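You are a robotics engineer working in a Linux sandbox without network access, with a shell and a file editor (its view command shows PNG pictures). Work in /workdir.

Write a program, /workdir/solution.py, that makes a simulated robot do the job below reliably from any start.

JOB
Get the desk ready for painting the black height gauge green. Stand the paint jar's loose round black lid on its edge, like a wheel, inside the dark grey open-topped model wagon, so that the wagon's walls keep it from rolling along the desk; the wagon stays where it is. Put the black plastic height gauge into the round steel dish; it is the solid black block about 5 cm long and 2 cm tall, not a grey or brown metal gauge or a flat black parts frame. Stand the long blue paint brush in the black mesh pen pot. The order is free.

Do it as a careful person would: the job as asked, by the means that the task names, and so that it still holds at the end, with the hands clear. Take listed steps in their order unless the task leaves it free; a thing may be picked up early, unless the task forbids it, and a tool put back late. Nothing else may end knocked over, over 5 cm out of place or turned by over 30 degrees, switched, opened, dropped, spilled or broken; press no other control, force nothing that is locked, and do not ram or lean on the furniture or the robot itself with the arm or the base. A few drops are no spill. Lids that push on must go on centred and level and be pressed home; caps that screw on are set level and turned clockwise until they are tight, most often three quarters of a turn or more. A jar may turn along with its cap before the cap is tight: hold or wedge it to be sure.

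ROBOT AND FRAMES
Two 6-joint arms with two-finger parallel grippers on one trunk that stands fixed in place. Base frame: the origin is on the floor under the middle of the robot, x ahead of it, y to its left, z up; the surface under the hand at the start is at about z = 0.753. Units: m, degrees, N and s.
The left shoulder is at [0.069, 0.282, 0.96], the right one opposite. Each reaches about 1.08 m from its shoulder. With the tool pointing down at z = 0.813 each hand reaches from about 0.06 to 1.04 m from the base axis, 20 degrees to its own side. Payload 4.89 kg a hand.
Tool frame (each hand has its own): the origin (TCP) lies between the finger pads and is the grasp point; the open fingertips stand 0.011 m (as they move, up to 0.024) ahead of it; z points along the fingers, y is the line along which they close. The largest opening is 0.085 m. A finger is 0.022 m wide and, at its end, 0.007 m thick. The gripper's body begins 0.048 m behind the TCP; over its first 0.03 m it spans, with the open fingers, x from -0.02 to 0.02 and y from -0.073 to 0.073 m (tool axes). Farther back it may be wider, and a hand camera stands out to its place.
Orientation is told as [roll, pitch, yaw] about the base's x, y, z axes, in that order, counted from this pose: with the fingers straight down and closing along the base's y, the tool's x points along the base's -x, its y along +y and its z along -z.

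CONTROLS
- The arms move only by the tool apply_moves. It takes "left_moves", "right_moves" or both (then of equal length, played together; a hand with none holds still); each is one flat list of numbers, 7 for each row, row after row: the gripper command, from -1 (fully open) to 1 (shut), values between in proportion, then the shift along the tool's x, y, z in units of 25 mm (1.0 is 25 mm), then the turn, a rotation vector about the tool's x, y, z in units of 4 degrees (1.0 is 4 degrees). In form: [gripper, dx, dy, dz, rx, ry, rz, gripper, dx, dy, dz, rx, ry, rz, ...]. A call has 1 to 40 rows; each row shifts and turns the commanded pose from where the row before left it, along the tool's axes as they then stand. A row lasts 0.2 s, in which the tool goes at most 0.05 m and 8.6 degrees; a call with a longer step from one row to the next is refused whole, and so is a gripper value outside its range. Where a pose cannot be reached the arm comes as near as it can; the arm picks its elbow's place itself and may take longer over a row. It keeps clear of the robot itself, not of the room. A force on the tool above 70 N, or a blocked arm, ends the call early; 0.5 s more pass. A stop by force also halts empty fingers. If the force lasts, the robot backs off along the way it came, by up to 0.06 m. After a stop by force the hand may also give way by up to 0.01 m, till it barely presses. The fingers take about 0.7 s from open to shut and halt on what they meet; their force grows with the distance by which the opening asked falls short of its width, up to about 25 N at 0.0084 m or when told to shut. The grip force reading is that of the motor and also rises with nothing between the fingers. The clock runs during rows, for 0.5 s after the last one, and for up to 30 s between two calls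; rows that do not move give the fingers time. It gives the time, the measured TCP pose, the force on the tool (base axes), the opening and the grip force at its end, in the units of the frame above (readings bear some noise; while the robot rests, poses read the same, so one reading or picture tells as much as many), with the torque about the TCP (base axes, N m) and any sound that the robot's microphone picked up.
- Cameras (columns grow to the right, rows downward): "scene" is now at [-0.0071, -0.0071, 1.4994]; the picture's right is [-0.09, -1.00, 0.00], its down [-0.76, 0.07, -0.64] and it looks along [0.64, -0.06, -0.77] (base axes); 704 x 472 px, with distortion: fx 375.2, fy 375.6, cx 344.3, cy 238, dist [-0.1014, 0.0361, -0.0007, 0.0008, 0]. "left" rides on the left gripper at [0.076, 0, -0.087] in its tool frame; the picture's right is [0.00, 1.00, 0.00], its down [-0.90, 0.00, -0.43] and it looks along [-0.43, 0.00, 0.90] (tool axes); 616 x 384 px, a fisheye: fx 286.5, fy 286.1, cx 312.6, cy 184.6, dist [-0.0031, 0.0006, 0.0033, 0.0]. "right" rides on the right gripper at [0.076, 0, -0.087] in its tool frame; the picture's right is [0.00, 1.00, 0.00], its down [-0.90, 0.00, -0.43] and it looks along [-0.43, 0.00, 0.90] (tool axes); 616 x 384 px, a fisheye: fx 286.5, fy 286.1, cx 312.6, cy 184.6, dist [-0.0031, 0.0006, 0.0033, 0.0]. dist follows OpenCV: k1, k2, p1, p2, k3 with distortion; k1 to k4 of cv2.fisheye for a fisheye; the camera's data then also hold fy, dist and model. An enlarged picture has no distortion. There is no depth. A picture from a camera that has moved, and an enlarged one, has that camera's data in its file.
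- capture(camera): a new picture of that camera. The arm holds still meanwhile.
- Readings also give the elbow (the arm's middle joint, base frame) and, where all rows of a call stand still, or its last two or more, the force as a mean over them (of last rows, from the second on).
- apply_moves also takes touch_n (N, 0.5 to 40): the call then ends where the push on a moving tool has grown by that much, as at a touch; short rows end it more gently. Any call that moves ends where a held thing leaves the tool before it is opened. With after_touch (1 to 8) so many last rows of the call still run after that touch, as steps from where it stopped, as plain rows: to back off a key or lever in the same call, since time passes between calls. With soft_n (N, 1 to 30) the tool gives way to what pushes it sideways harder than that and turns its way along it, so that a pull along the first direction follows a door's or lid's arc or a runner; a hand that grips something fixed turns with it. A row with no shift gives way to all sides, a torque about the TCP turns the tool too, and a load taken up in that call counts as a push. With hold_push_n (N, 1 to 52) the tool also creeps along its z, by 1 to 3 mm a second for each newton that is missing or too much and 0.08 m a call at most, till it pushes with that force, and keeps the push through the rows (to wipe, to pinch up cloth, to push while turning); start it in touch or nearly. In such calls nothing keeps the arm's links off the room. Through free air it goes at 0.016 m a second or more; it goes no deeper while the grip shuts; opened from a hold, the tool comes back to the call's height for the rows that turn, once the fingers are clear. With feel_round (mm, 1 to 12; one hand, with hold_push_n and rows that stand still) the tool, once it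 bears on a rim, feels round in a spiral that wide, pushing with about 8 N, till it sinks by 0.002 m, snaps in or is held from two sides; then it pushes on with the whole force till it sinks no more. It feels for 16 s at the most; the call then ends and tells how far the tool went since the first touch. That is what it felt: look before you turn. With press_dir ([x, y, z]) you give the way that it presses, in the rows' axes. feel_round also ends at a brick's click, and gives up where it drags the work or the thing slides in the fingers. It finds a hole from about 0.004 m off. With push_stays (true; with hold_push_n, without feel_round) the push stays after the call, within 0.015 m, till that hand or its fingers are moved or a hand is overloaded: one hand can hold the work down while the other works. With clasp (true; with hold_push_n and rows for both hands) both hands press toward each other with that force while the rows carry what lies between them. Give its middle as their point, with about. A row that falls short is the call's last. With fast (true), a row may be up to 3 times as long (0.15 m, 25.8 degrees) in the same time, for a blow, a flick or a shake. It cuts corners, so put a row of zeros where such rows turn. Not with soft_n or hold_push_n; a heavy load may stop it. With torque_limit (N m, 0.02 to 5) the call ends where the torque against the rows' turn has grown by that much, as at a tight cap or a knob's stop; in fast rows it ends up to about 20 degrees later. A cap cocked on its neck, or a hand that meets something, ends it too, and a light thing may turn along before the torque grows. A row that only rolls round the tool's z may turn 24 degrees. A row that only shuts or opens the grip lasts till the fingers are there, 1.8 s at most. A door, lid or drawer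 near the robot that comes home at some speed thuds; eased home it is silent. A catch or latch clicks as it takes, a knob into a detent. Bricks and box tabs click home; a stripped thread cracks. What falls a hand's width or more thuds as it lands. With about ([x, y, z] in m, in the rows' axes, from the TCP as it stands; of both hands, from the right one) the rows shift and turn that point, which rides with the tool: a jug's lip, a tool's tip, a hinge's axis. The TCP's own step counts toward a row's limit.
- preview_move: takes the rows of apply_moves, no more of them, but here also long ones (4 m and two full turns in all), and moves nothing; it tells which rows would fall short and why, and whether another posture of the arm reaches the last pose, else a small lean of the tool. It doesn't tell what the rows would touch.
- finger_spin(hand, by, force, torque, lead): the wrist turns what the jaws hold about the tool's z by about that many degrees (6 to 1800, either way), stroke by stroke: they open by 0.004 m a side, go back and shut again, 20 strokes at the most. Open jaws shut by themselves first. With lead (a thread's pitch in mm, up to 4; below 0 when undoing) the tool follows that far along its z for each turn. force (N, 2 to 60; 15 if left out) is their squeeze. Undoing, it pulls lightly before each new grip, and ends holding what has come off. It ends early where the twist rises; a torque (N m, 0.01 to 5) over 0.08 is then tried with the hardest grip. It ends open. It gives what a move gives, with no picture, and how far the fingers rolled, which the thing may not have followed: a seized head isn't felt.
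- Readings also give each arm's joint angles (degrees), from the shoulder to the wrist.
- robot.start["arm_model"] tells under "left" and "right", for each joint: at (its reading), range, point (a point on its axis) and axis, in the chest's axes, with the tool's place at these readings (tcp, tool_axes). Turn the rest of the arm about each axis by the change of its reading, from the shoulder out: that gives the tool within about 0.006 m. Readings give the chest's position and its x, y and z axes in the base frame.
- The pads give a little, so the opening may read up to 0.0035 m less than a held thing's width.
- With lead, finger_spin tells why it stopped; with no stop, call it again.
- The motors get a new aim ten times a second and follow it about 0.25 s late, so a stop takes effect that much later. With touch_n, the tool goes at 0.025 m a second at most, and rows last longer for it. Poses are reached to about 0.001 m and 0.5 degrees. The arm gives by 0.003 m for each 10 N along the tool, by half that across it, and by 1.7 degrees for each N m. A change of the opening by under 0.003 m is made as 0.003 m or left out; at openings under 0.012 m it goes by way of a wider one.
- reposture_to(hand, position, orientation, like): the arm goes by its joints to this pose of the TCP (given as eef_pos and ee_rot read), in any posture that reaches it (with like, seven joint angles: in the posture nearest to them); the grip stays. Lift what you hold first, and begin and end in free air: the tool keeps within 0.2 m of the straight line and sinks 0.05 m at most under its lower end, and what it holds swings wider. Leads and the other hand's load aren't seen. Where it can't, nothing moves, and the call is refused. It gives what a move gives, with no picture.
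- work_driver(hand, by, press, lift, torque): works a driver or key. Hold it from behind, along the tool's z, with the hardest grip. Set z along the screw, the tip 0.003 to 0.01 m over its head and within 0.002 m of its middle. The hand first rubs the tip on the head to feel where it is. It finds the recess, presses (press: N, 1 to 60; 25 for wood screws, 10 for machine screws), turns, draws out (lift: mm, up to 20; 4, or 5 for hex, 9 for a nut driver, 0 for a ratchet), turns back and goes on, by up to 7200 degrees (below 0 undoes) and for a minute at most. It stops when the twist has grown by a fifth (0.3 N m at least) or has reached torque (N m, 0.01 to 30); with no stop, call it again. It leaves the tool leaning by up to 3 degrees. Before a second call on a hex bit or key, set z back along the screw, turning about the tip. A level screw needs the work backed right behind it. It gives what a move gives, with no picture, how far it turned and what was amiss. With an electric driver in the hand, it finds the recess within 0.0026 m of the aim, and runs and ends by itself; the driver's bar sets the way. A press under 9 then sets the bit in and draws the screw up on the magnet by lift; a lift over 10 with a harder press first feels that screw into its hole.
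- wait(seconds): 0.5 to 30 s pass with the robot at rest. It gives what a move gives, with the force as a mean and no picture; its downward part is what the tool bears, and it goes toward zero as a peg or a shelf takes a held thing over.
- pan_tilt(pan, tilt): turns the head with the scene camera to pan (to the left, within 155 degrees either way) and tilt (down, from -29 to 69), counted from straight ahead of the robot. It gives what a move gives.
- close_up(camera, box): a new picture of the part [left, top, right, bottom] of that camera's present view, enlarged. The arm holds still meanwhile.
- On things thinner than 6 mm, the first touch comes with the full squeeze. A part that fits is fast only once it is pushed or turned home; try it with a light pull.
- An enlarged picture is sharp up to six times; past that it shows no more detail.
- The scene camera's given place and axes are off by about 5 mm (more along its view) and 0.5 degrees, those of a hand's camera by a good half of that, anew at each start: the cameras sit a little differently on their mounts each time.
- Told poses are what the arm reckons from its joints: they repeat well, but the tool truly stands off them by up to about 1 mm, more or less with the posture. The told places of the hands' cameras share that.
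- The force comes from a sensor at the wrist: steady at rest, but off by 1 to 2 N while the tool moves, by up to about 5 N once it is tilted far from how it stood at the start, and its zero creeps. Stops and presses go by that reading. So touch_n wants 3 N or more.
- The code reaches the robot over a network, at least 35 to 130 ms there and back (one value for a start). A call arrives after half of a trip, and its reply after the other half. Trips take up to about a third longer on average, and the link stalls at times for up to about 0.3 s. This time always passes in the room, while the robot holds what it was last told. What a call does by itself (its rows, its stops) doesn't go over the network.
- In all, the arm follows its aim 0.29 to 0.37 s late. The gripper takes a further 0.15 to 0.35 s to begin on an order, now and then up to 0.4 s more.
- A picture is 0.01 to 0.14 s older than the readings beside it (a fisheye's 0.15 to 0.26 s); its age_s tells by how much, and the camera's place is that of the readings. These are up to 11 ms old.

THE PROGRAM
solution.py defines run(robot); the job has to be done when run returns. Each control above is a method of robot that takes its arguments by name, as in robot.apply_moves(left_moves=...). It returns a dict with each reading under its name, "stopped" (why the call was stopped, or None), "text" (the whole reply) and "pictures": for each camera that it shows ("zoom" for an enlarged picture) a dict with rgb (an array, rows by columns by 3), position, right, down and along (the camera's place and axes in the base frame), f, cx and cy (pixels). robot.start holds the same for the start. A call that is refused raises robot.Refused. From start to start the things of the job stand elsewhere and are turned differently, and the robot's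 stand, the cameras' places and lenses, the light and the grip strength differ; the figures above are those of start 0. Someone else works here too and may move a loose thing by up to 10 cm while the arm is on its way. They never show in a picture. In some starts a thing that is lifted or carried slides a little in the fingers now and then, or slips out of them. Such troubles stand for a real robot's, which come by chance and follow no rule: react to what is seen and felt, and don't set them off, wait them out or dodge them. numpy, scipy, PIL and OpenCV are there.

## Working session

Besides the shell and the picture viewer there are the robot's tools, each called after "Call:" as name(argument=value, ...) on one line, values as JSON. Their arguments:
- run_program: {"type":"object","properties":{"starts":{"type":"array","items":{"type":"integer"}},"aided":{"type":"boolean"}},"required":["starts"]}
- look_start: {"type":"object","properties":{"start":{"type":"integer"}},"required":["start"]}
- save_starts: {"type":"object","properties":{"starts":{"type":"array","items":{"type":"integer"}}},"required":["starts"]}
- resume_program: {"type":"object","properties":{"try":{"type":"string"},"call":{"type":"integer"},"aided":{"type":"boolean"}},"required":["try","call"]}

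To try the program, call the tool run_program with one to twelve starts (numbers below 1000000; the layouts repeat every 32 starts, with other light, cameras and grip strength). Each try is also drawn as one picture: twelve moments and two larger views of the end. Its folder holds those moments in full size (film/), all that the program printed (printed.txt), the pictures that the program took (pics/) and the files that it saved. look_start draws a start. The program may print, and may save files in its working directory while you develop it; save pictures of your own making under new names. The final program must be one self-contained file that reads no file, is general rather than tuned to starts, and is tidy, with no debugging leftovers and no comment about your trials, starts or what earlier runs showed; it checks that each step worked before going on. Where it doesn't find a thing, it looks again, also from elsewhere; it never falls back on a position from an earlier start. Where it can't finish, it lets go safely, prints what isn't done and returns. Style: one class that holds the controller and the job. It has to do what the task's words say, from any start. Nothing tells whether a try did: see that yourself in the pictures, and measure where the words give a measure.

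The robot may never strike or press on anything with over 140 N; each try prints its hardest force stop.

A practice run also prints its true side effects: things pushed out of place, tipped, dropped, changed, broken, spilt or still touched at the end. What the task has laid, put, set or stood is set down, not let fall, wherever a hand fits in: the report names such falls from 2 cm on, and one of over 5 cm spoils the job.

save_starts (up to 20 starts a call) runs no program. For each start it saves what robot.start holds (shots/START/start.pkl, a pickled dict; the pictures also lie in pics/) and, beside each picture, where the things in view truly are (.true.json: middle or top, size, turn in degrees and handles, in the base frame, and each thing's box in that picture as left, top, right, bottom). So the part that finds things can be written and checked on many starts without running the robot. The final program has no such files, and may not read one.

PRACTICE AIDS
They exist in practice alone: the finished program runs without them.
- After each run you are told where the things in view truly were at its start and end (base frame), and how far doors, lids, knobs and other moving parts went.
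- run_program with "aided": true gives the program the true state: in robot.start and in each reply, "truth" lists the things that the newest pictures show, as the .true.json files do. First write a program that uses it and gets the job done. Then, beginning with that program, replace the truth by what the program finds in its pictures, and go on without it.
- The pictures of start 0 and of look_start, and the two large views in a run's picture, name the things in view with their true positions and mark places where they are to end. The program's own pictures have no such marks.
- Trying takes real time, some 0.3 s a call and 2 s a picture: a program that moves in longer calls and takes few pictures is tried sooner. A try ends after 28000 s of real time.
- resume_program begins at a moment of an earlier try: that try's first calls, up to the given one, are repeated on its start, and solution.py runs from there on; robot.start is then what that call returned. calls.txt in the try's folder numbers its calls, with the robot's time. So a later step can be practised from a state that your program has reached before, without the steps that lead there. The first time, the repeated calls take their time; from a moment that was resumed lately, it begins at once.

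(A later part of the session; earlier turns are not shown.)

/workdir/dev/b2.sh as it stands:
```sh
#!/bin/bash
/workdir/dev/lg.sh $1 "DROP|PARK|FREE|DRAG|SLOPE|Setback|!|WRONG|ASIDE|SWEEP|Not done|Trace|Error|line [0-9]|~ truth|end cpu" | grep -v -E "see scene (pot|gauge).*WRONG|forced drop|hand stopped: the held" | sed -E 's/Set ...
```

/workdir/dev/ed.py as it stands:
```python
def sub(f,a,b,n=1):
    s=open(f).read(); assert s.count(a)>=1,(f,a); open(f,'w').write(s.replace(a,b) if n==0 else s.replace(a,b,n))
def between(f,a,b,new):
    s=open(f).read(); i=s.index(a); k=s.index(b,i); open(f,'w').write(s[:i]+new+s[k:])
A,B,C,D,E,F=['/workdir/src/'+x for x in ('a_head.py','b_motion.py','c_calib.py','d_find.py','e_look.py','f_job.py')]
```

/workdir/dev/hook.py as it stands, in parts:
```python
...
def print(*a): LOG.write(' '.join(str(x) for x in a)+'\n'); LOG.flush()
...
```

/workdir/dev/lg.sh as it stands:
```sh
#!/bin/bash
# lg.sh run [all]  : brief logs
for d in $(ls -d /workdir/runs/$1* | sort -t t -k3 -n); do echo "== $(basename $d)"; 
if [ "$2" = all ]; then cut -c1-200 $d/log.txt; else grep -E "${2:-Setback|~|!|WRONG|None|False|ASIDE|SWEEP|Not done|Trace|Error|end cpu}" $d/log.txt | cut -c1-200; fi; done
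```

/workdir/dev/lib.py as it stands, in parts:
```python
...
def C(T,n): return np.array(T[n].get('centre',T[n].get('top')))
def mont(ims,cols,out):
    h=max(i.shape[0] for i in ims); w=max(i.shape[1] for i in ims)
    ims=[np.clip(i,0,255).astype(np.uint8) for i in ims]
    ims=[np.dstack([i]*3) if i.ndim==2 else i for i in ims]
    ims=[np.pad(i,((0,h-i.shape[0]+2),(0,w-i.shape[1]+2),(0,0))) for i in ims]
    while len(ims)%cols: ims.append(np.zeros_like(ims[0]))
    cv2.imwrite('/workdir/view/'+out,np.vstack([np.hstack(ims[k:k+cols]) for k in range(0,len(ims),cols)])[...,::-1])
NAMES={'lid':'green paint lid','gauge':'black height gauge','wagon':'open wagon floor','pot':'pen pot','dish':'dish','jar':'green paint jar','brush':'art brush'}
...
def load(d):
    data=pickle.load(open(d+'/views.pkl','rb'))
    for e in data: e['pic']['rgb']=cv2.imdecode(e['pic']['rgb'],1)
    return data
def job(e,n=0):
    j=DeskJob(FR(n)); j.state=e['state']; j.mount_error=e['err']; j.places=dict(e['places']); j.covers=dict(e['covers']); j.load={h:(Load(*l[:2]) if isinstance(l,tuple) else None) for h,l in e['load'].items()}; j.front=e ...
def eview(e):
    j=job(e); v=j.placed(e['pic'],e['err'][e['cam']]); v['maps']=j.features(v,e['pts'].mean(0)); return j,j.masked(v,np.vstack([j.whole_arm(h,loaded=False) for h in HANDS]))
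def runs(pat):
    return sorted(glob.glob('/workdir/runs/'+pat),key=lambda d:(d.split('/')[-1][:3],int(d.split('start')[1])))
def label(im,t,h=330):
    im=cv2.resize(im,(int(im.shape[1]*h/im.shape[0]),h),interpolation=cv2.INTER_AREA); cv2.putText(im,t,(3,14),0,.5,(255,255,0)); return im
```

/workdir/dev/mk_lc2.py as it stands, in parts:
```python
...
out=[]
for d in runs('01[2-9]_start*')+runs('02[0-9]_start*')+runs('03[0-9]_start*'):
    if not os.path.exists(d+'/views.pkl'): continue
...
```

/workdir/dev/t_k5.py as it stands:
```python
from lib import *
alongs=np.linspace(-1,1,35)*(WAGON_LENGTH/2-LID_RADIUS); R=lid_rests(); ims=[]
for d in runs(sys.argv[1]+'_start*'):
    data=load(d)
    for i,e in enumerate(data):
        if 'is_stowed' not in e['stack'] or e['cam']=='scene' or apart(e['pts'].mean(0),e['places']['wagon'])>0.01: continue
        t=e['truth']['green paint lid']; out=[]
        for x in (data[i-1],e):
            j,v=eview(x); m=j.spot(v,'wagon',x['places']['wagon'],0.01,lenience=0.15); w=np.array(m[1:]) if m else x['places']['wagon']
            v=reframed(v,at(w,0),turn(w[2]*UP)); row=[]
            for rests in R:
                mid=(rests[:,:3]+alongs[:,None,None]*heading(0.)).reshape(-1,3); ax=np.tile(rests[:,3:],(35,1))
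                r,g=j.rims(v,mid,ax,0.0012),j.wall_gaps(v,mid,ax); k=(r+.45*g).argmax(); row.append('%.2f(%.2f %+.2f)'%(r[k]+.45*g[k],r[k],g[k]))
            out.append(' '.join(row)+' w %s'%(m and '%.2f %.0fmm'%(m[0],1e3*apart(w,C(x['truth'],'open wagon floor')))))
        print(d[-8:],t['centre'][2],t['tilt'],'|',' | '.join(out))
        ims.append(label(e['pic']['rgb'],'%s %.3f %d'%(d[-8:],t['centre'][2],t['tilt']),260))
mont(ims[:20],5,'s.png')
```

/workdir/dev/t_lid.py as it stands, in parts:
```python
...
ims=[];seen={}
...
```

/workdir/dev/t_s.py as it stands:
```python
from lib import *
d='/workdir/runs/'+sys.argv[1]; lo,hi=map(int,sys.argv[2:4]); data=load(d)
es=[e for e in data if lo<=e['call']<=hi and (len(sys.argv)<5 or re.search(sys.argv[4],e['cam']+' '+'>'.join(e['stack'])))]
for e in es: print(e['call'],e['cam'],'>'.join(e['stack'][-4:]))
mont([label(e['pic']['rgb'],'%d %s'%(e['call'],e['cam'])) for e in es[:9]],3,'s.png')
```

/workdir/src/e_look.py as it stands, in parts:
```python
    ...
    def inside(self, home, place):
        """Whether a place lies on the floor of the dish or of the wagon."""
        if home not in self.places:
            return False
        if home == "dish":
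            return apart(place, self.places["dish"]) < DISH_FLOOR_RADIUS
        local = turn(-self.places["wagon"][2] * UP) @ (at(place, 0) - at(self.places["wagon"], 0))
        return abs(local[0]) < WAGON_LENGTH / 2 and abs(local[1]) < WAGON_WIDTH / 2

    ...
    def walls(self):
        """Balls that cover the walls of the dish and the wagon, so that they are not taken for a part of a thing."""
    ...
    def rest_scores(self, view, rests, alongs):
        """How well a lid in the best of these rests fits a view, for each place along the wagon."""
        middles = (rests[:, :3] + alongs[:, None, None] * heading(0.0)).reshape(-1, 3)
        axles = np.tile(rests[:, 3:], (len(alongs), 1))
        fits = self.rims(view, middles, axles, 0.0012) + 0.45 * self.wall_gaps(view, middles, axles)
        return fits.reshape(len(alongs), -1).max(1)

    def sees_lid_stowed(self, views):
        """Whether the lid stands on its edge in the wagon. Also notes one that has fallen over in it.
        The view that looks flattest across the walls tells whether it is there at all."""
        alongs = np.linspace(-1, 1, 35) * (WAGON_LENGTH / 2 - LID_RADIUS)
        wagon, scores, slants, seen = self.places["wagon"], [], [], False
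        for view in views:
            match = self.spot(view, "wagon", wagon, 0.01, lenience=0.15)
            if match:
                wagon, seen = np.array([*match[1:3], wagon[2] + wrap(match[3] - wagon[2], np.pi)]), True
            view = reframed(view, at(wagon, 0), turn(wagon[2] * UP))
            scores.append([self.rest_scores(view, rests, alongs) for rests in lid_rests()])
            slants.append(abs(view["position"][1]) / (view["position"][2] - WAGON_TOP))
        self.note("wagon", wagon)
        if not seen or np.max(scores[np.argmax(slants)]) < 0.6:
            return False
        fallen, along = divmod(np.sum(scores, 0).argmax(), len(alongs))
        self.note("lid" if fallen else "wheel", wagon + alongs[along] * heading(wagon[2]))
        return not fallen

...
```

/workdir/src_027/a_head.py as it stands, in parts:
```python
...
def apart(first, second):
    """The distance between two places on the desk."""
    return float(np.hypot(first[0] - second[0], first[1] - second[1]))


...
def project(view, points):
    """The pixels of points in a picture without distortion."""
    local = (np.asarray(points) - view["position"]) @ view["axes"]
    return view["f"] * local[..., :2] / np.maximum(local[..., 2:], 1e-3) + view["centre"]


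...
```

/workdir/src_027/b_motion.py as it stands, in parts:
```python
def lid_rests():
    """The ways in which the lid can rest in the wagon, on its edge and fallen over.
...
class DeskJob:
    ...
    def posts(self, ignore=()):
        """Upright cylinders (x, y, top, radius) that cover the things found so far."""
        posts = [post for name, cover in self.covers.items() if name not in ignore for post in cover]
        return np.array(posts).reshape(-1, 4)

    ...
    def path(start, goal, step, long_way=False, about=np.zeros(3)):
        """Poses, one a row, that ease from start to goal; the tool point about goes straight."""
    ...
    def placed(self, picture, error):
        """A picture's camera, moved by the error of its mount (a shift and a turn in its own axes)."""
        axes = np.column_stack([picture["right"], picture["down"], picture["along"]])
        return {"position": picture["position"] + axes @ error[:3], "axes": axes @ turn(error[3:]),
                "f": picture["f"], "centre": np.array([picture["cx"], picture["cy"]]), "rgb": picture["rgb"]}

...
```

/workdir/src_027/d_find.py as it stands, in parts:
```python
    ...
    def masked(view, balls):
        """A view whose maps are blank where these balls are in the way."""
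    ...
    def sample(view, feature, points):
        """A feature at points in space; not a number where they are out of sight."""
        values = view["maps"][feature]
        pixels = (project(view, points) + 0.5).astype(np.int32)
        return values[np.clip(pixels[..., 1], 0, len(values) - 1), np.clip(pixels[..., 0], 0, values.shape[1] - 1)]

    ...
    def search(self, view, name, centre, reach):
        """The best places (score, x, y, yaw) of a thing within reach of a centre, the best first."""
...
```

```bash
cd /workdir/dev; ./b2.sh 031; grep -h -E "check lid" ../runs/031*/log.txt | cut -c1-150 | awk '{print $5,$6,$9,$10}' | sort | uniq -c; sed -i 's/for x in (data\[i-1\],e):/for x in (data[i-2],data[i-1],e):/; s/or e\[.cam.\]==.scene. or/or e["cam"]=="scene" or data[i-1]["cam"]=="scene" or/; s/row.append(.%.2f(%.2f %+.2f).%(r\[k\]+.45\*g\[k\],r\[k\],g\[k\]))/row.append("%.2f"%(r[k]+.45*g[k]))/' t_k5.py; python3 t_k5.py 031
```

```text
== 031_start29
   ~ truth 97 put_in>release>move green paint lid [0.605, -0.023, 0.782] -> [0.604, -0.022, 0.778] -155.0 149
the lid has not stayed in the wagon.
[129] FREE [ 0.606 -0.023  1.47 ] [0.604, -0.022, 0.778]
[137] ASIDE right
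[205] end cpu 34 [([0.609, -0.02, 0.781], 90), ([0.76, -0.143, 0.763], 0), ([0.466, 0.209, 0.755], 0)]
== 031_start41
[114] end cpu 20 [([0.486, 0.152, 0.781], 90), ([0.741, -0.146, 0.763], 0), ([0.444, 0.378, 0.755], 0)]
== 031_start70
[112] end cpu 20 [([0.55, 0.011, 0.781], 90), ([0.686, -0.135, 0.763], 0), ([0.439, 0.121, 0.755], 0)]
== 031_start76
the lid has not stayed in the wagon.
[133] FREE [0.461 0.164 0.648] [0.466, 0.159, 0.779]
[141] ASIDE left
[200] end cpu 31 [([0.457, 0.159, 0.781], 90), ([0.731, -0.013, 0.763], 0), ([0.482, 0.466, 0.755], 0)]
== 031_start214
   ~ truth 98 put_in>release>move green paint lid [0.623, 0.063, 0.782] -> [0.624, 0.065, 0.778] 111.0 149
the lid has not stayed in the wagon.
[130] FREE [0.621 0.065 1.527] [0.624, 0.065, 0.778]
[138] ASIDE left
[163] SWEEP lid
[276] end cpu 50 [([0.623, 0.072, 0.781], 90), ([0.709, -0.185, 0.763], 0), ([0.44, 0.218, 0.755], 0)]
== 031_start216
[110] end cpu 20 [([0.456, -0.098, 0.781], 90), ([0.743, -0.152, 0.763], 0), ([0.439, 0.146, 0.755], 0)]
== 031_start217
[120] end cpu 23 [([0.56, 0.166, 0.781], 90), ([0.624, -0.118, 0.763], 0), ([0.384, 0.166, 0.755], 0)]
== 031_start218
[44] see scene brush 0.69 (0.431 0.319 258) err -5.1 -31.1 +178 WRONG
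[117] end cpu 22 [([0.607, 0.173, 0.781], 90), ([0.826, -0.245, 0.763], 0), ([0.436, 0.35, 0.755], 0)]
      2 1 False 0.778] 149
      1 1 False 0.779] 144
      3 1 False 0.781] 90
      5 1 True 0.781] 90
      8 3 False 0.755] 0
      4 3 False 0.778] 149
      2 3 False 0.779] 144
     11 3 True 0.781] 90
_start29 0.755 0 | 0.53 0.84 w 0.93 2mm | 0.23 0.36 w 0.76 0mm | 0.80 0.14 w 0.94 2mm
_start29 0.778 149 | 0.63 0.85 w 0.90 1mm | 0.26 0.79 w 0.67 0mm | 0.63 1.03 w 0.91 3mm
_start29 0.778 149 | 0.62 0.95 w 0.90 2mm | 0.29 0.72 w 0.69 0mm | 0.71 0.98 w 0.92 3mm
_start29 0.781 90 | 0.82 0.83 w 0.87 2mm | 1.22 1.14 w 0.66 1mm | 0.85 0.20 w 0.95 2mm
_start29 0.781 90 | 0.88 0.85 w 0.88 2mm | 1.24 1.14 w 0.64 1mm | 0.84 0.21 w 0.95 2mm
_start41 0.755 0 | 0.40 0.23 w 0.92 2mm | 0.09 0.27 w 0.91 3mm | 0.69 0.40 w 0.93 1mm
_start41 0.781 90 | 0.66 0.66 w 0.85 1mm | 1.38 1.40 w 0.75 3mm | 1.14 0.90 w 0.90 1mm
_start70 0.755 0 | 0.50 0.19 w 0.91 1mm | 0.27 0.26 w 0.92 1mm | 0.69 0.20 w 0.95 1mm
_start70 0.781 90 | 0.86 0.63 w 0.88 2mm | 1.09 1.05 w 0.79 1mm | 0.79 0.31 w 0.95 1mm
_start76 0.755 0 | 0.72 0.11 w 0.95 2mm | 0.18 0.24 w 0.92 2mm | 0.43 0.22 w 0.93 2mm
_start76 0.779 144 | 0.68 1.10 w 0.89 2mm | 1.22 1.36 w 0.72 2mm | 0.81 1.16 w 0.83 1mm
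_start76 0.779 144 | 0.66 1.09 w 0.90 2mm | 1.27 1.45 w 0.73 2mm | 0.81 1.16 w 0.85 1mm
_start76 0.781 90 | 0.79 0.25 w 0.94 2mm | 1.13 1.12 w 0.83 2mm | 1.04 0.98 w 0.88 1mm
start214 0.755 0 | 0.57 0.32 w 0.86 2mm | 0.10 0.28 w 0.94 2mm | 0.84 0.17 w 0.88 2mm
start214 0.778 149 | 0.81 1.02 w None | 0.99 1.30 w 0.73 2mm | 0.74 1.00 w 0.85 1mm
start214 0.778 149 | 0.79 1.04 w 0.65 2mm | 1.00 1.30 w 0.73 2mm | 0.71 1.00 w 0.85 2mm
start214 0.781 90 | 1.11 1.12 w 0.81 3mm | 1.10 1.01 w 0.81 2mm | 0.70 0.16 w 0.88 2mm
start214 0.781 90 | 1.13 1.17 w 0.81 3mm | 1.12 1.11 w 0.80 2mm | 0.72 0.16 w 0.87 1mm
start216 0.755 0 | 0.40 0.20 w 0.93 2mm | 0.17 0.39 w 0.89 2mm | 0.71 0.39 w 0.92 2mm
start216 0.781 90 | 0.78 0.74 w 0.84 2mm | 1.37 1.42 w 0.76 2mm | 1.21 0.92 w 0.86 1mm
start217 0.755 0 | 0.55 0.42 w 0.89 2mm | 0.23 0.53 w 0.94 2mm | 0.69 0.36 w 0.91 3mm
start217 0.781 90 | 1.11 1.13 w 0.89 1mm | 1.24 1.14 w 0.76 2mm | 0.81 0.48 w 0.87 4mm
start217 0.781 90 | 1.11 1.13 w 0.89 1mm | 1.27 1.12 w 0.79 2mm | 0.79 0.49 w 0.86 3mm
start218 0.755 0 | 0.50 0.22 w 0.77 3mm | 0.15 0.27 w 0.97 2mm | 0.41 0.21 w 0.96 2mm
start218 0.781 90 | 1.11 0.95 w 0.71 3mm | 1.28 1.29 w 0.81 1mm | 1.13 1.12 w 0.84 2mm
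```

```bash
cd /workdir; cat > /tmp/e3.py <<'EOF'
exec(open('/workdir/dev/ed.py').read())
sub(E,'''            scores.append([self.rest_scores(view, rests, alongs) for rests in lid_rests()])
''','''            upright, fallen = (self.rest_scores(view, rests, alongs) for rests in lid_rests())
            scores.append([upright, fallen - 0.08])
''')
sub(E,'< 0.6:\n            return False\n        fallen, along','< 0.57:\n            return False\n        fallen, along')
EOF
python3 /tmp/e3.py; awk -F'[][ ]' '$2>=138 && $2<=235' runs/031_start214/log.txt | grep -E "lid|wheel|SWEEP" | cut -c1-120; cd dev; python3 t_s.py 031_start214 146 163
```

```text
[163 203s] SWEEP lid
[167 219s] see right lid 0.99 (0.542 0.085 0) err +0.4 +0.0 +0
[173 229s] see left lid None 
[178 236s] see right lid None 
[183 244s] see left lid 0.99 (0.544 0.086 0) err +2.0 +0.8 +0
[186 247s] see left lid 0.62 (0.542 0.086 0) err -0.3 +0.7 +0
[189 250s] see left lid 0.90 (0.542 0.086 0) err +0.2 +1.4 +0
[192 253s] see left lid None 
[197 260s] see right lid None 
[200 263s] see right lid None 
[205 270s] see left lid None 
[208 272s] see left lid None 
[213 279s] see right lid None 
[216 282s] see right lid None 
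[222 290s] see left lid 0.97 (0.542 0.086 0) err -0.3 +0.7 +0
146 scene hunt>look>tile>view
147 scene hunt>look>tile>view
148 scene hunt>look>tile>view
149 scene hunt>look>tile>view
150 scene hunt>look>tile>view
151 scene hunt>look>tile>view
152 scene hunt>look>tile>view
153 scene hunt>look>tile>view
154 scene hunt>look>tile>view
155 scene hunt>look>tile>view
156 scene hunt>look>tile>view
157 scene hunt>look>tile>view
158 scene hunt>look>tile>view
159 scene hunt>look>tile>view
160 scene hunt>look>tile>view
161 scene hunt>look>tile>view
162 scene hunt>look>tile>view
163 scene hunt>look>tile>view
```

View /workdir/view/s.png

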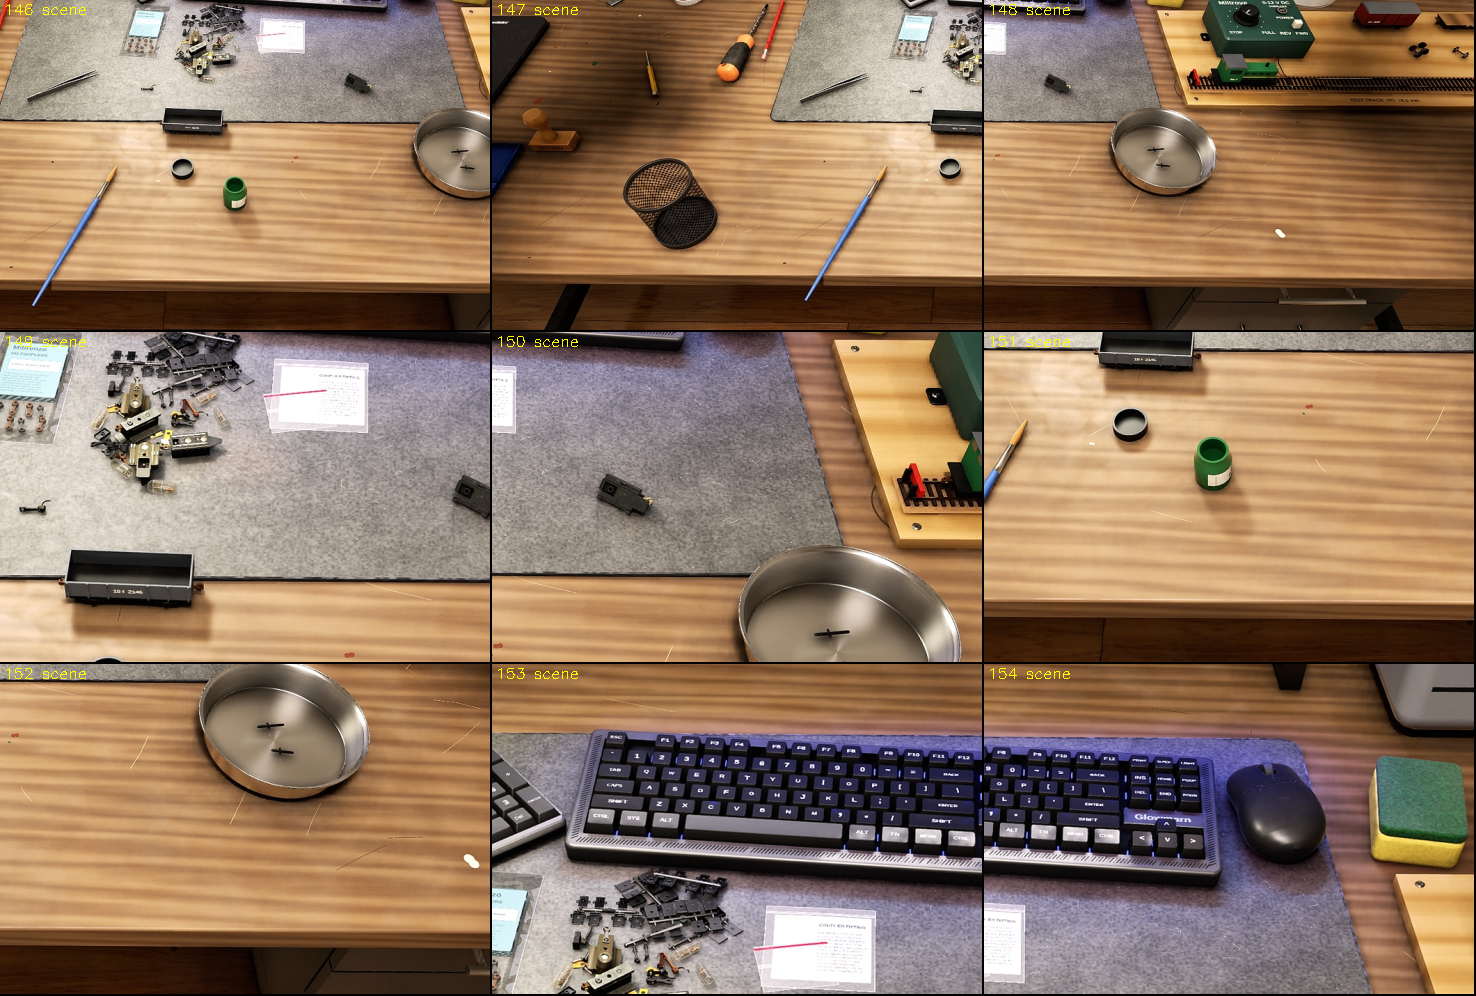

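```bash
cd /workdir/dev; cat > t_k6.py <<'EOF'
from lib import *
data=load('/workdir/runs/031_start214'); ims=[]
for e in data:
    if e['call'] in(146,151,173,186,192,222):
        j,v=eview(e); c=C(e['truth'],'green paint lid')
        print(e['call'],np.round(j.search(v,'lid',c,0.02)[:1],3),np.round(j.search(j.masked(v,j.walls()),'lid',c,0.02)[:1],3),list(e['covers']))
        x,y=project(v,c).astype(int); r=int(0.04*v['f']/np.linalg.norm(v['position']-c))
        for m in (v['rgb'],np.dstack([np.nan_to_num(v['maps']['grey'],nan=.5)*255]*3).astype(np.uint8)):
            ims.append(label(np.pad(m,((r,r),(r,r),(0,0)))[y:y+2*r,x:x+2*r].copy(),str(e['call']),220))
mont(ims,6,'s.png')
EOF
python3 t_k6.py; ls *lid*.pkl; cat t_lid.py | head -30; cat mk_lid.py
```

```text
146 [[0.64  0.54  0.085 0.   ]] [[0.64  0.54  0.085 0.   ]] ['pot', 'dish', 'jar', 'brush', 'gauge', 'wagon']
151 [[0.608 0.541 0.085 0.   ]] [[0.608 0.541 0.085 0.   ]] ['pot', 'dish', 'jar', 'brush', 'gauge', 'wagon']
173 [[0.584 0.542 0.085 0.   ]] [[0.584 0.542 0.085 0.   ]] ['pot', 'dish', 'jar', 'brush', 'gauge', 'wagon', 'lid']
186 [[0.611 0.542 0.086 0.   ]] [[0.611 0.542 0.086 0.   ]] ['pot', 'dish', 'jar', 'brush', 'gauge', 'wagon', 'lid']
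192 [[0.596 0.542 0.085 0.   ]] [[0.596 0.542 0.085 0.   ]] ['pot', 'dish', 'jar', 'brush', 'gauge', 'wagon', 'lid']
222 [[0.968 0.542 0.086 0.   ]] [[0.968 0.542 0.086 0.   ]] ['pot', 'dish', 'jar', 'brush', 'gauge', 'wagon', 'lid']
lidchecks.pkl
lidviews.pkl
from lib import *
ims=[];seen={}
for d in runs(sys.argv[1] if len(sys.argv)>1 else '00[67]*'):
    try: data=load(d)
    except Exception: continue
    for e in data:
        if 'stow_lid' in e['stack'] and 'pick' in e['stack'] and e['cam']!='scene' and seen.get(d,0)<1:
            seen[d]=seen.get(d,0)+1
            j,v=eview(e); c=C(e['truth'],NAMES['lid'])
            f=j.search(v,'lid',c[:2],0.025)
            print(d[-10:],e['call'],'%.2f %+.1f %+.1f'%(f[0][0],(f[0][1]-c[0])*1e3,(f[0][2]-c[1])*1e3) if f else None)
            ims+= [label(v['rgb'],d[-8:],200),label(np.dstack([np.nan_to_num(v['maps']['grey'],nan=.5)*255]*3).astype(np.uint8),'black',200),label(np.dstack([np.clip(np.nan_to_num(v['maps']['warm'])*400+60,0,255)]*3).astype(np.uint8),'warm',200)]
mont(ims,6,'b.png')
from lib import *
# collect views that show the lid flat on the desk
out=[]
for d in runs('0*_start*'):
    if not os.path.exists(d+'/views.pkl'): continue
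    try: data=load(d)
    except Exception as x: continue
    seen=set()
    for e in data:
        t=e['truth'].get('green paint lid')
        if not t or t['centre'][2]>0.757 or t['centre'][2]<0.75 or any(l is not None for l in e['load'].values()) or 'calibrate' in e['stack'] : continue
        j=job(e); v=j.placed(e['pic'],e['err'][e['cam']]); c=np.array(t['centre']); p=project(v,c)
        if not((p>20).all() and (p<np.array(v['rgb'].shape[1::-1])-20).all()): continue
        key=(e['cam'],tuple(np.round(c,2)),tuple(np.round(v['position'],1)),'tile' in e['stack'])
        if key in seen or 'find_front' in e['stack'] or not np.any(e['err']['left']): continue
        seen.add(key); out.append((d.split('/')[-1].replace('start',''),e))
pickle.dump(out,open('lidviews.pkl','wb')); print(len(out))
```

View /workdir/view/s.png

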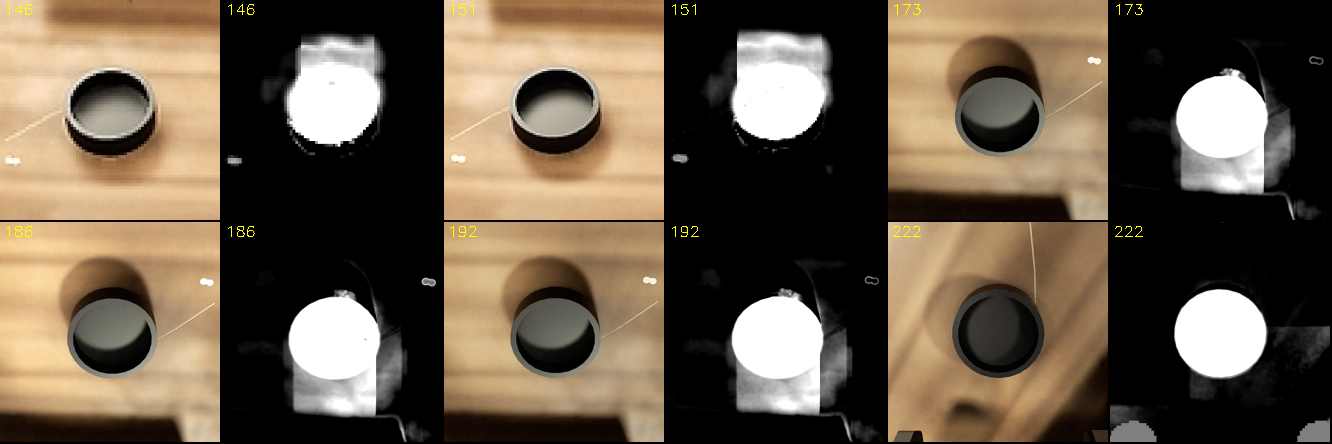

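```bash
cd /workdir/dev; cat > mk_lid.py <<'EOF'
from lib import *
out={}
for d in runs('01[2-9]_start*')+runs('0[2-9]*_start*'):
    if not os.path.exists(d+'/views.pkl'): continue
    data=pickle.load(open(d+'/views.pkl','rb'))
    for e in data:
        t=e['truth'].get('green paint lid')
        if not t or not 0.75<t['centre'][2]<0.760 or any(l is not None for l in e['load'].values()) or not np.any(e['err']['left']): continue
        if not('measure' in e['stack'] or 'tile' in e['stack'] or 'sweep' in e['stack']): continue
        j=job(e); v=j.placed(e['pic'],e['err'][e['cam']]); c=np.array(t['centre']); p=project(v,c)
        if 'measure' in e['stack'] and (apart(e['pts'].mean(0),c)>0.02 or np.ptp(e['pts'][:,0])>0.13): continue
        if apart(e['pts'].mean(0),c)>0.3 or ('tile' in e['stack'] and np.ptp(e['pts'][:,0])<0.5): continue
        im=cv2.imdecode(e['pic']['rgb'],1)
        if not((p>20).all() and (p<np.array(im.shape[1::-1])-20).all()): continue
        moved=abs(c[1]/0.05-round(c[1]/0.05))>0.04 or c[0]>0.44
        n=int(d.split('start')[1])
        key=(n if moved else n%16,e['cam']=='scene',tuple(np.round(c/0.02)),'tile' in e['stack'],round(v['position'][2],1) if moved else 0)
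        out.setdefault(key,(d.split('/')[-1].replace('start',''),moved,e))
out=list(out.values()); pickle.dump(out,open('lidviews.pkl','wb')); print(len(out),sum(o[1] for o in out))
EOF
python3 mk_lid.py
cat > t_k7.py <<'EOF'
from lib import *
L=pickle.load(open('lidviews.pkl','rb')); res=[]
for n,moved,e in L:
    e['pic']['rgb']=cv2.imdecode(e['pic']['rgb'],1); j,v=eview(e); c=C(e['truth'],NAMES['lid'])
    if np.isnan(j.sample(v,'grey',c[None])[0]): continue
    f=j.search(v,'lid',c,0.012); s=f[0] if f else (0,9,9)
    false=0
    if 'tile' in e['stack'] or 'measure' not in e['stack']:
        j.covers.pop('lid',None); j.covers.pop('wheel',None); oth=j.posts(('lid',))
        false=max([m[0] for m in j.search(j.masked(v,j.walls()),'lid',e['pts'].mean(0),0.28 if e['cam']=='scene' else 0.16) if apart(m[1:],c)>0.03 and m[1]>j.front and (np.linalg.norm(oth[:,:2]-m[1:3],axis=1)>oth[:,3]).all()]+[0])
    res.append((s[0],apart(s[1:],c)*1e3,false,n,e['call'],e['cam'],moved))
pickle.dump(res,open(sys.argv[1],'wb'))
a=np.array([r[:3] for r in res]); print(len(a),'score pct',np.percentile(a[:,0],[0,3,10,50]),'<.72:',(a[:,0]<.72).sum(),'err',np.percentile(a[:,1],[50,90,98]),'false',np.sort(a[:,2])[-6:])
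for r in sorted(res)[:12]: print('  %.2f %.1f %.2f'%r[:3],*r[3:])
EOF
time python3 t_k7.py old.pkl
```

```text
173 83
171 score pct [0.3036 0.6757 0.8568 0.9562] <.72: 8 err [1.     2.3431 3.7643] false [0.5685 0.5749 0.5769 0.5809 0.5954 0.6008]
  0.30 9.9 0.49 013_32 79 scene True
  0.35 3.8 0.55 016_46 309 scene True
  0.58 0.4 0.00 031_214 173 left True
  0.61 0.2 0.42 019_36 96 scene True
  0.64 1.8 0.46 031_214 146 scene True
  0.67 0.8 0.00 019_36 100 scene True
  0.70 0.4 0.56 013_44 79 scene True
  0.71 4.3 0.53 016_40 342 scene True
  0.74 3.1 0.43 015_33 116 scene True
  0.74 0.2 0.00 016_42 86 left True
  0.74 0.9 0.00 019_36 128 left True
  0.79 3.5 0.60 025_20 79 scene True
real	0m47.502s
user	0m46.569s
sys	0m1.215s
```

```bash
cd /workdir; ls; cat build.sh; wc -l src/*.py; cat src/d_find.py
```

```text
__pycache__
build.sh
dev
pics
runs
shots
solution.py
src
src_007
src_012
src_013
src_016
src_020
src_023
src_027
start0
view
#!/bin/bash
cd /workdir; cat src/*.py $1 > solution.py; python3 -m py_compile solution.py && wc solution.py
  181 src/a_head.py
  325 src/b_motion.py
   80 src/c_calib.py
  234 src/d_find.py
  266 src/e_look.py
  428 src/f_job.py
 1514 total
    # ---------------------------------------------------------------- finding things

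    @staticmethod
    def masked(view, balls):
        """A view whose maps are blank where these balls are in the way."""
        offsets, radii = balls[:, :3] - view["position"], balls[:, 3] + 0.002
        height, width = view["rgb"].shape[:2]
        pixels = np.stack(np.meshgrid(np.arange(2, width, 4), np.arange(2, height, 4)), -1)
        rays = np.dstack([(pixels - view["centre"]) / view["f"], np.ones(pixels.shape[:2])]) @ view["axes"].T
        rays /= np.linalg.norm(rays, axis=2, keepdims=True)
        tangent = (offsets ** 2).sum(1) - radii ** 2
        outside = tangent > 0.02 ** 2
        covered = (rays @ offsets[outside].T > np.sqrt(tangent[outside])).any(2).astype(np.uint8)
        covered = cv2.resize(cv2.dilate(covered, np.ones((3, 3))), (width, height), interpolation=cv2.INTER_NEAREST)
        covered[[0, -1]] = covered[:, [0, -1]] = 1
        return {**view, "maps": {name: np.where(covered, np.nan, values) for name, values in view["maps"].items()}}

    @staticmethod
    def features(view, spot):
        """Maps, for things near a spot, of how black, grey, dark, solid, blue, green, warm and light each pixel is,
        of whether it is part of a small dark blot and of whether it is close to a gaudy patch."""
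        pixel = (spot - view["position"]) @ view["axes"][:, 2] / view["f"]

        def disc(diameter):
            return cv2.getStructuringElement(cv2.MORPH_ELLIPSE, (2 * int(diameter / pixel / 2) + 1,) * 2)

        rgb = cv2.GaussianBlur(view["rgb"].astype(np.float32), (0, 0), max(0.0003 / pixel, 0.6))
        red, green, blue = rgb.transpose(2, 0, 1)
        light = np.log(rgb.mean(2) + 15)
        coarse = cv2.resize(red, None, fx=pixel / 0.004, fy=pixel / 0.004, interpolation=cv2.INTER_AREA)
        coarse = ndimage.median_filter(coarse, 5)
        ground = np.minimum(ndimage.grey_closing(coarse, 27), ndimage.percentile_filter(coarse, 75, 35, mode="mirror"))
        shade = red / (cv2.resize(ground, red.shape[::-1]) + 1)
        warm = (red - blue) / (red + blue + 10)
        greenness = ramp((green - np.maximum(red, blue)) / (green + 15), 0.12, 0.27)
        neutral = ramp(warm, 0.3, 0.18) * (1 - greenness)
        black = ramp(shade, 0.75, 0.48) * neutral
        sharp = ramp(cv2.morphologyEx(light, cv2.MORPH_BLACKHAT, disc(0.005)), 0.2, 0.45)
        solid = cv2.morphologyEx(np.maximum(ramp(shade, 0.6, 0.38), sharp) * neutral, cv2.MORPH_CLOSE, disc(0.009))
        slim = ramp(cv2.morphologyEx(-warm, cv2.MORPH_TOPHAT, disc(0.016)), 0.08, 0.25) * ramp(warm, 0.03, -0.12)
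        patch = ndimage.grey_closing(cv2.medianBlur(warm, 5), int(0.045 / pixel)) - warm
        grey = np.maximum(black, ramp(patch, 0.08, 0.17) * neutral * ramp(shade, 1.25, 1.0))
        blot = ramp(ndimage.grey_closing(light, int(0.03 / pixel)) - light, 0.15, 0.4)
        blot = ndimage.grey_opening(ndimage.grey_closing(blot, max(int(0.003 / pixel), 1)), int(0.006 / pixel))
        orange = ramp((red - green) / (red + green + 10), 0.22, 0.27) * ramp(shade, 0.65, 0.85)
        gaudy = ndimage.minimum_filter(orange, int(0.007 / pixel))
        return {"black": black, "grey": grey, "dark": np.maximum(grey, ramp(shade, 0.55, 0.4)), "solid": solid,
                "blue": slim * (1 - greenness), "green": greenness, "warm": warm, "light": light,
                "blot": np.minimum(blot, solid), "gaudy": ndimage.maximum_filter(gaudy, int(0.05 / pixel))}

    @staticmethod
    def sample(view, feature, points):
        """A feature at points in space; not a number where they are out of sight."""
        values = view["maps"][feature]
        pixels = (project(view, points) + 0.5).astype(np.int32)
        return values[np.clip(pixels[..., 1], 0, len(values) - 1), np.clip(pixels[..., 0], 0, values.shape[1] - 1)]

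    @staticmethod
    def average(values):
        """The mean over the last axis, marked down where less than two thirds are in sight."""
        return np.nansum(values, -1) / np.maximum(np.isfinite(values).sum(-1), values.shape[-1] * 2 / 3)

    @staticmethod
    def spread(places, points, shifted=True):
        """Points given in a thing's own axes, for each of its places (x, y, yaw)."""
        x, y, yaw = places.T[:, :, None].astype(np.float32) * np.array([shifted, shifted, 1])[:, None, None]
        along, across, up = np.asarray(points, np.float32).T
        return np.stack([x + np.cos(yaw) * along - np.sin(yaw) * across,
                         y + np.sin(yaw) * along + np.cos(yaw) * across, up + 0 * x], -1)

    @staticmethod
    def outline(length, width=None):
        """Points round a rectangle, or round a circle of that diameter, and their outward normals."""
        if width is None:
            normals = circle(np.zeros(3), 1.0, 32)
            return normals * length / 2, normals
        sides = [[(t * length, s * width / 2, 0), (0, s, 0)] for s in (-1, 1) for t in np.linspace(-0.43, 0.43, 10)]
        ends = [[(s * length / 2, t * width, 0), (s, 0, 0)] for s in (-1, 1) for t in np.linspace(-0.33, 0.33, 5)]
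        return np.array(sides + ends).transpose(1, 0, 2)

    def block_score(self, view, feature, places, outline, foot, top, blur):
        """How well an upright block with that outline is filled with a feature and stands free of it."""
        edge, normals = self.spread(places, outline[0]), self.spread(places, outline[1], False)
        edge[..., 2] = np.where(((view["position"] - edge) * normals).sum(-1) > 0, foot, top)
        core = self.sample(view, feature, self.spread(places, outline[0][::2] * 0.45 + (foot + top) / 2 * UP))
        inside, outside, farther = (self.sample(view, feature, edge + normals * d) for d in (-blur, blur, 0.008))
        return self.average(0.6 * (inside - outside) - 0.8 * farther) + 0.4 * self.average(core)

    def contrast(self, view, points, others):
        """How much these points differ from the others in light and colour."""
        light, warm = (np.abs(self.sample(view, feature, points) - self.sample(view, feature, others))
                       for feature in ("light", "warm"))
        return np.minimum(light / 0.4 + warm / 0.2, 1)

    def lid_score(self, view, places, blur):
        top = DESK + LID_THICKNESS
        return self.block_score(view, "grey", places, self.outline(2 * LID_RADIUS), top, top, blur)

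    def rims(self, view, middles, axles, blur):
        """How well the upper part of a lid that does not lie flat shows two rims with a smooth band between them."""
        level = np.cross(axles, UP)
        level /= np.linalg.norm(level, axis=1, keepdims=True)
        spokes = circle(np.zeros(3), 1.0, 28)[:, :2] @ np.stack([level, np.cross(axles, level)], 1)
        middles, axles = middles[:, None], axles[:, None]
        sight = view["position"] - middles
        across = np.cross(np.cross(spokes, axles), sight)
        across /= np.linalg.norm(across, axis=-1, keepdims=True)
        step, facing = min(blur, 0.0025) * across, (spokes * sight).sum(-1) > 0
        weights = {side: facing | (side * (axles * sight).sum(-1) > 0) for side in (-1, 1)}
        weights[0] = -1.6 * facing * (abs((across * axles).sum(-1)) > 0.5)
        edges = count = 0
        for side, weight in weights.items():
            arc = LID_RADIUS * spokes + side * LID_THICKNESS / 2 * axles
            weight = weight * (arc[..., 2] > -0.003)
            edges += np.nansum(weight * self.contrast(view, middles + arc + step, middles + arc - step), -1)
            count += (weight > 0).sum(-1)
        return edges / np.maximum(count, 1)

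    def wall_gaps(self, view, middles, axles):
        """How well a lid accounts for the gaps in the bright tops of the wagon's sides, all in the wagon's frame."""
        tops = lattice((0, 0), (WAGON_LENGTH / 2 - 0.002, 0), 0.002, WAGON_TOP)
        tops = np.vstack([tops + [0, side * (WAGON_WIDTH - 0.001) / 2, 0] for side in (-1, 1)])
        lights = [self.sample(view, "light", tops - np.sign(tops) * [0, 0.001 * inward, 0]) for inward in range(-1, 4)]
        gaps = np.nan_to_num(1 - 2 * ramp(np.subtract(lights[:3], lights[2:]).max(0), 0.15, 0.55))
        rays = view["position"] - tops
        rays /= np.linalg.norm(rays, axis=1, keepdims=True)
        hidden = False
        for length in np.arange(0.002, 0.035, 0.003):
            offsets = tops + length * rays - middles[:, None]
            depth = (offsets * axles[:, None]).sum(-1)
            hidden |= (abs(depth) < LID_THICKNESS / 2) & ((offsets ** 2).sum(-1) - depth ** 2 < LID_RADIUS ** 2)
        return hidden @ gaps * 0.002 / (2 * LID_RADIUS)

    def wheel_score(self, view, places, blur):
        outline = self.outline(2 * LID_RADIUS - 0.004, LID_THICKNESS)
        block = self.block_score(view, "dark", places, outline, DESK + 0.006, DESK + 0.026, max(blur, 0.003))
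        middles, axles = self.spread(places, [(DESK + LID_RADIUS) * UP]), self.spread(places, [[0, 1, 0]], False)
        return 0.5 * block + 0.6 * self.rims(view, middles[:, 0], axles[:, 0], blur)

    def gauge_score(self, view, places, blur):
        """The gauge is black, unlike the metal ones. It is a block by itself, unlike the heaps of parts
        and unlike the grip of a tool, which goes on in a gaudy colour."""
        outline = self.outline(GAUGE_LENGTH, GAUGE_WIDTH)
        block = self.block_score(view, "solid", places, outline, MAT + 0.002, MAT + 0.017, max(blur, 0.003))
        black = self.sample(view, "black", self.spread(places, lattice((0, 0), (0.015, 0.006), 0.003, MAT + 0.01)))
        ring = self.spread(places, circle((MAT + 0.006) * UP, 0.042, 40) * [1, 0.8, 1])
        around = 0.8 * self.sample(view, "solid", ring) + 1.5 * self.sample(view, "gaudy", ring)
        return 0.7 * block + 0.3 * self.average(black) - self.average(around)

    def jar_score(self, view, places, blur):
        """The jar is green down to its label, or down to the desk where the label faces away."""
        return np.max([self.block_score(view, "green", places, self.outline(width), foot, JAR_TOP, max(blur, 0.003))
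                       for width, foot in ((0.024, JAR_TOP - 0.015), (0.028, DESK + 0.004))], 0)

    def wagon_score(self, view, places, blur):
        body = self.outline(WAGON_LENGTH + 0.002, WAGON_WIDTH + 0.002)
        score = self.block_score(view, "solid", places, body, DESK + 0.008, WAGON_TOP, max(blur, 0.004))
        edge, normals = self.outline(WAGON_LENGTH - 0.002, WAGON_WIDTH - 0.002)
        walls, inside = (self.sample(view, "light", self.spread(places, edge + normals * d + WAGON_TOP * UP))
                         for d in (0.0007, -max(blur, 0.0007)))
        return 0.6 * score + 0.4 * self.average(np.clip((walls - inside) / 0.6, -1, 1))

    def ring(self, view, feature, places, radius, z):
        return self.sample(view, feature, self.spread(places, circle(z * UP, radius, 40)))

    def pot_score(self, view, places, blur):
        rim, outside, inside = (self.ring(view, "black", places, POT_RADIUS + d * (0.003 + blur), POT_TOP)
                                for d in (0, 1, -1))
        floor, beside = (self.ring(view, "black", places, share * POT_RADIUS, POT_FLOOR) for share in (0.6, 1.3))
        return 0.7 * self.average(rim - (outside + inside) / 2) + 0.5 * self.average(floor - beside)

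    def dish_score(self, view, places, blur):
        def line(radius, z):
            lights = [self.ring(view, "light", places, radius + d * max(blur, 0.001), z) for d in (-1, 0, 1)]
            return self.average(np.minimum(np.ptp(lights, axis=0) / 0.25, 1))

        outside, inside = (self.ring(view, "warm", places, DISH_RADIUS + d * (blur + 0.001), DISH_TOP) for d in (1, -1))
        steel = self.average(np.clip((outside - inside) / 0.08, -1, 1))
        lines = line(DISH_RADIUS, DISH_TOP) + line(DISH_FLOOR_RADIUS, DISH_FLOOR) - line(0.045, DISH_FLOOR)
        return 0.6 * steel + 0.3 * lines

    def brush_score(self, view, places, blur):
        """The handle is a blue line of a known length that thickens toward the ferrule."""
        def points(along, across):
            line = np.outer(along - BRUSH_LENGTH / 2, heading(0.0, self.slopes["brush"]))
            return self.spread(places, np.vstack([line + [0, side, DESK + BRUSH_RADIUS] for side in across]))

        def blue(along, across):
            return self.average(self.sample(view, "blue", points(along, across)))

        def rod(along):
            return self.average(self.contrast(view, points(along, (0, 0)), points(along, (-0.008, 0.008))))

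        handle = np.linspace(0.005, BRUSH_HANDLE - 0.005, 16)
        near, across = (-0.001, 0, 0.001), np.linspace(-0.006, 0.006, 13)
        line = blue(handle, [0]) - blue(handle, (-0.009, 0.009))
        thin, thick = blue(handle[:4], across), blue(handle[-5:-1], across)
        taper = np.clip(4 * (thick - thin) / (thick + thin + 0.05), -1, 1)
        ends = sum(blue(end - way * blur * np.array([1, 3]), near) - blue(end + way * blur * np.array([1, 3]), near)
                   for end, way in ((0, -1), (BRUSH_HANDLE, 1)))
        beyond = np.linspace(0.006, 0.024, 3)
        return 0.5 * line + 0.2 * taper + 0.11 * ends + 0.1 * (rod(BRUSH_HANDLE + beyond) - rod(-beyond))

    def handle_score(self, view, ends, ways):
        """How well the brush's blue handle runs from these ends in space along these ways, and no farther."""
        def blue(lengths):
            return self.average(self.sample(view, "blue", ends[..., None, :] + ways[..., None, :] * lengths[:, None]))

        near = np.array([0.001, 0.003, 0.005])
        return (0.7 * blue(np.linspace(0.004, BRUSH_HANDLE - 0.004, 24)) + 0.3 * (blue(near) - blue(-near))
                - 0.15 * blue(BRUSH_HANDLE + 0.002 + near))

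    def search(self, view, name, centre, reach):
        """The best places (score, x, y, yaw) of a thing within reach of a centre, the best first."""
        feature, z, period, _, length = KINDS[name][:5]
        score, step = getattr(self, name + "_score"), 0.004
        grid = lattice(centre, reach, step, z)
        grid = grid[self.sample(view, feature, grid) > 0.4 if feature else ~(self.sample(view, "warm", grid) > 0.25)]
        yaws = np.arange(0, period, 2.5 * step / length) if period else np.zeros(1)
        places = np.column_stack([np.repeat(grid[:, :2], len(yaws), 0), np.tile(yaws, len(grid))])
        scores = np.concatenate([[]] + [score(view, places[i:i + 5000], step) for i in range(0, len(places), 5000)])
        offsets = np.array(list(itertools.product(range(-2, 3), range(-2, 3), range(-2, 3) if period else [0])))
        found = []
        while len(found) < 6 and len(scores):
            place = places[scores.argmax()]
            rest = np.linalg.norm(places[:, :2] - place[:2], axis=1) > 0.015
            places, scores = places[rest], scores[rest]
            for fine in (0.002, 0.002, 0.001, 0.001, 0.0004):
                trials = place + offsets * fine * [1, 1, 1.5 / length]
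                values = score(view, trials, 1.6 * fine)
                place = trials[values >= values.max() - 0.005].mean(0)
            found.append((float(score(view, place[None], 0.002)[0]), *place))
        return sorted(found, reverse=True)
```

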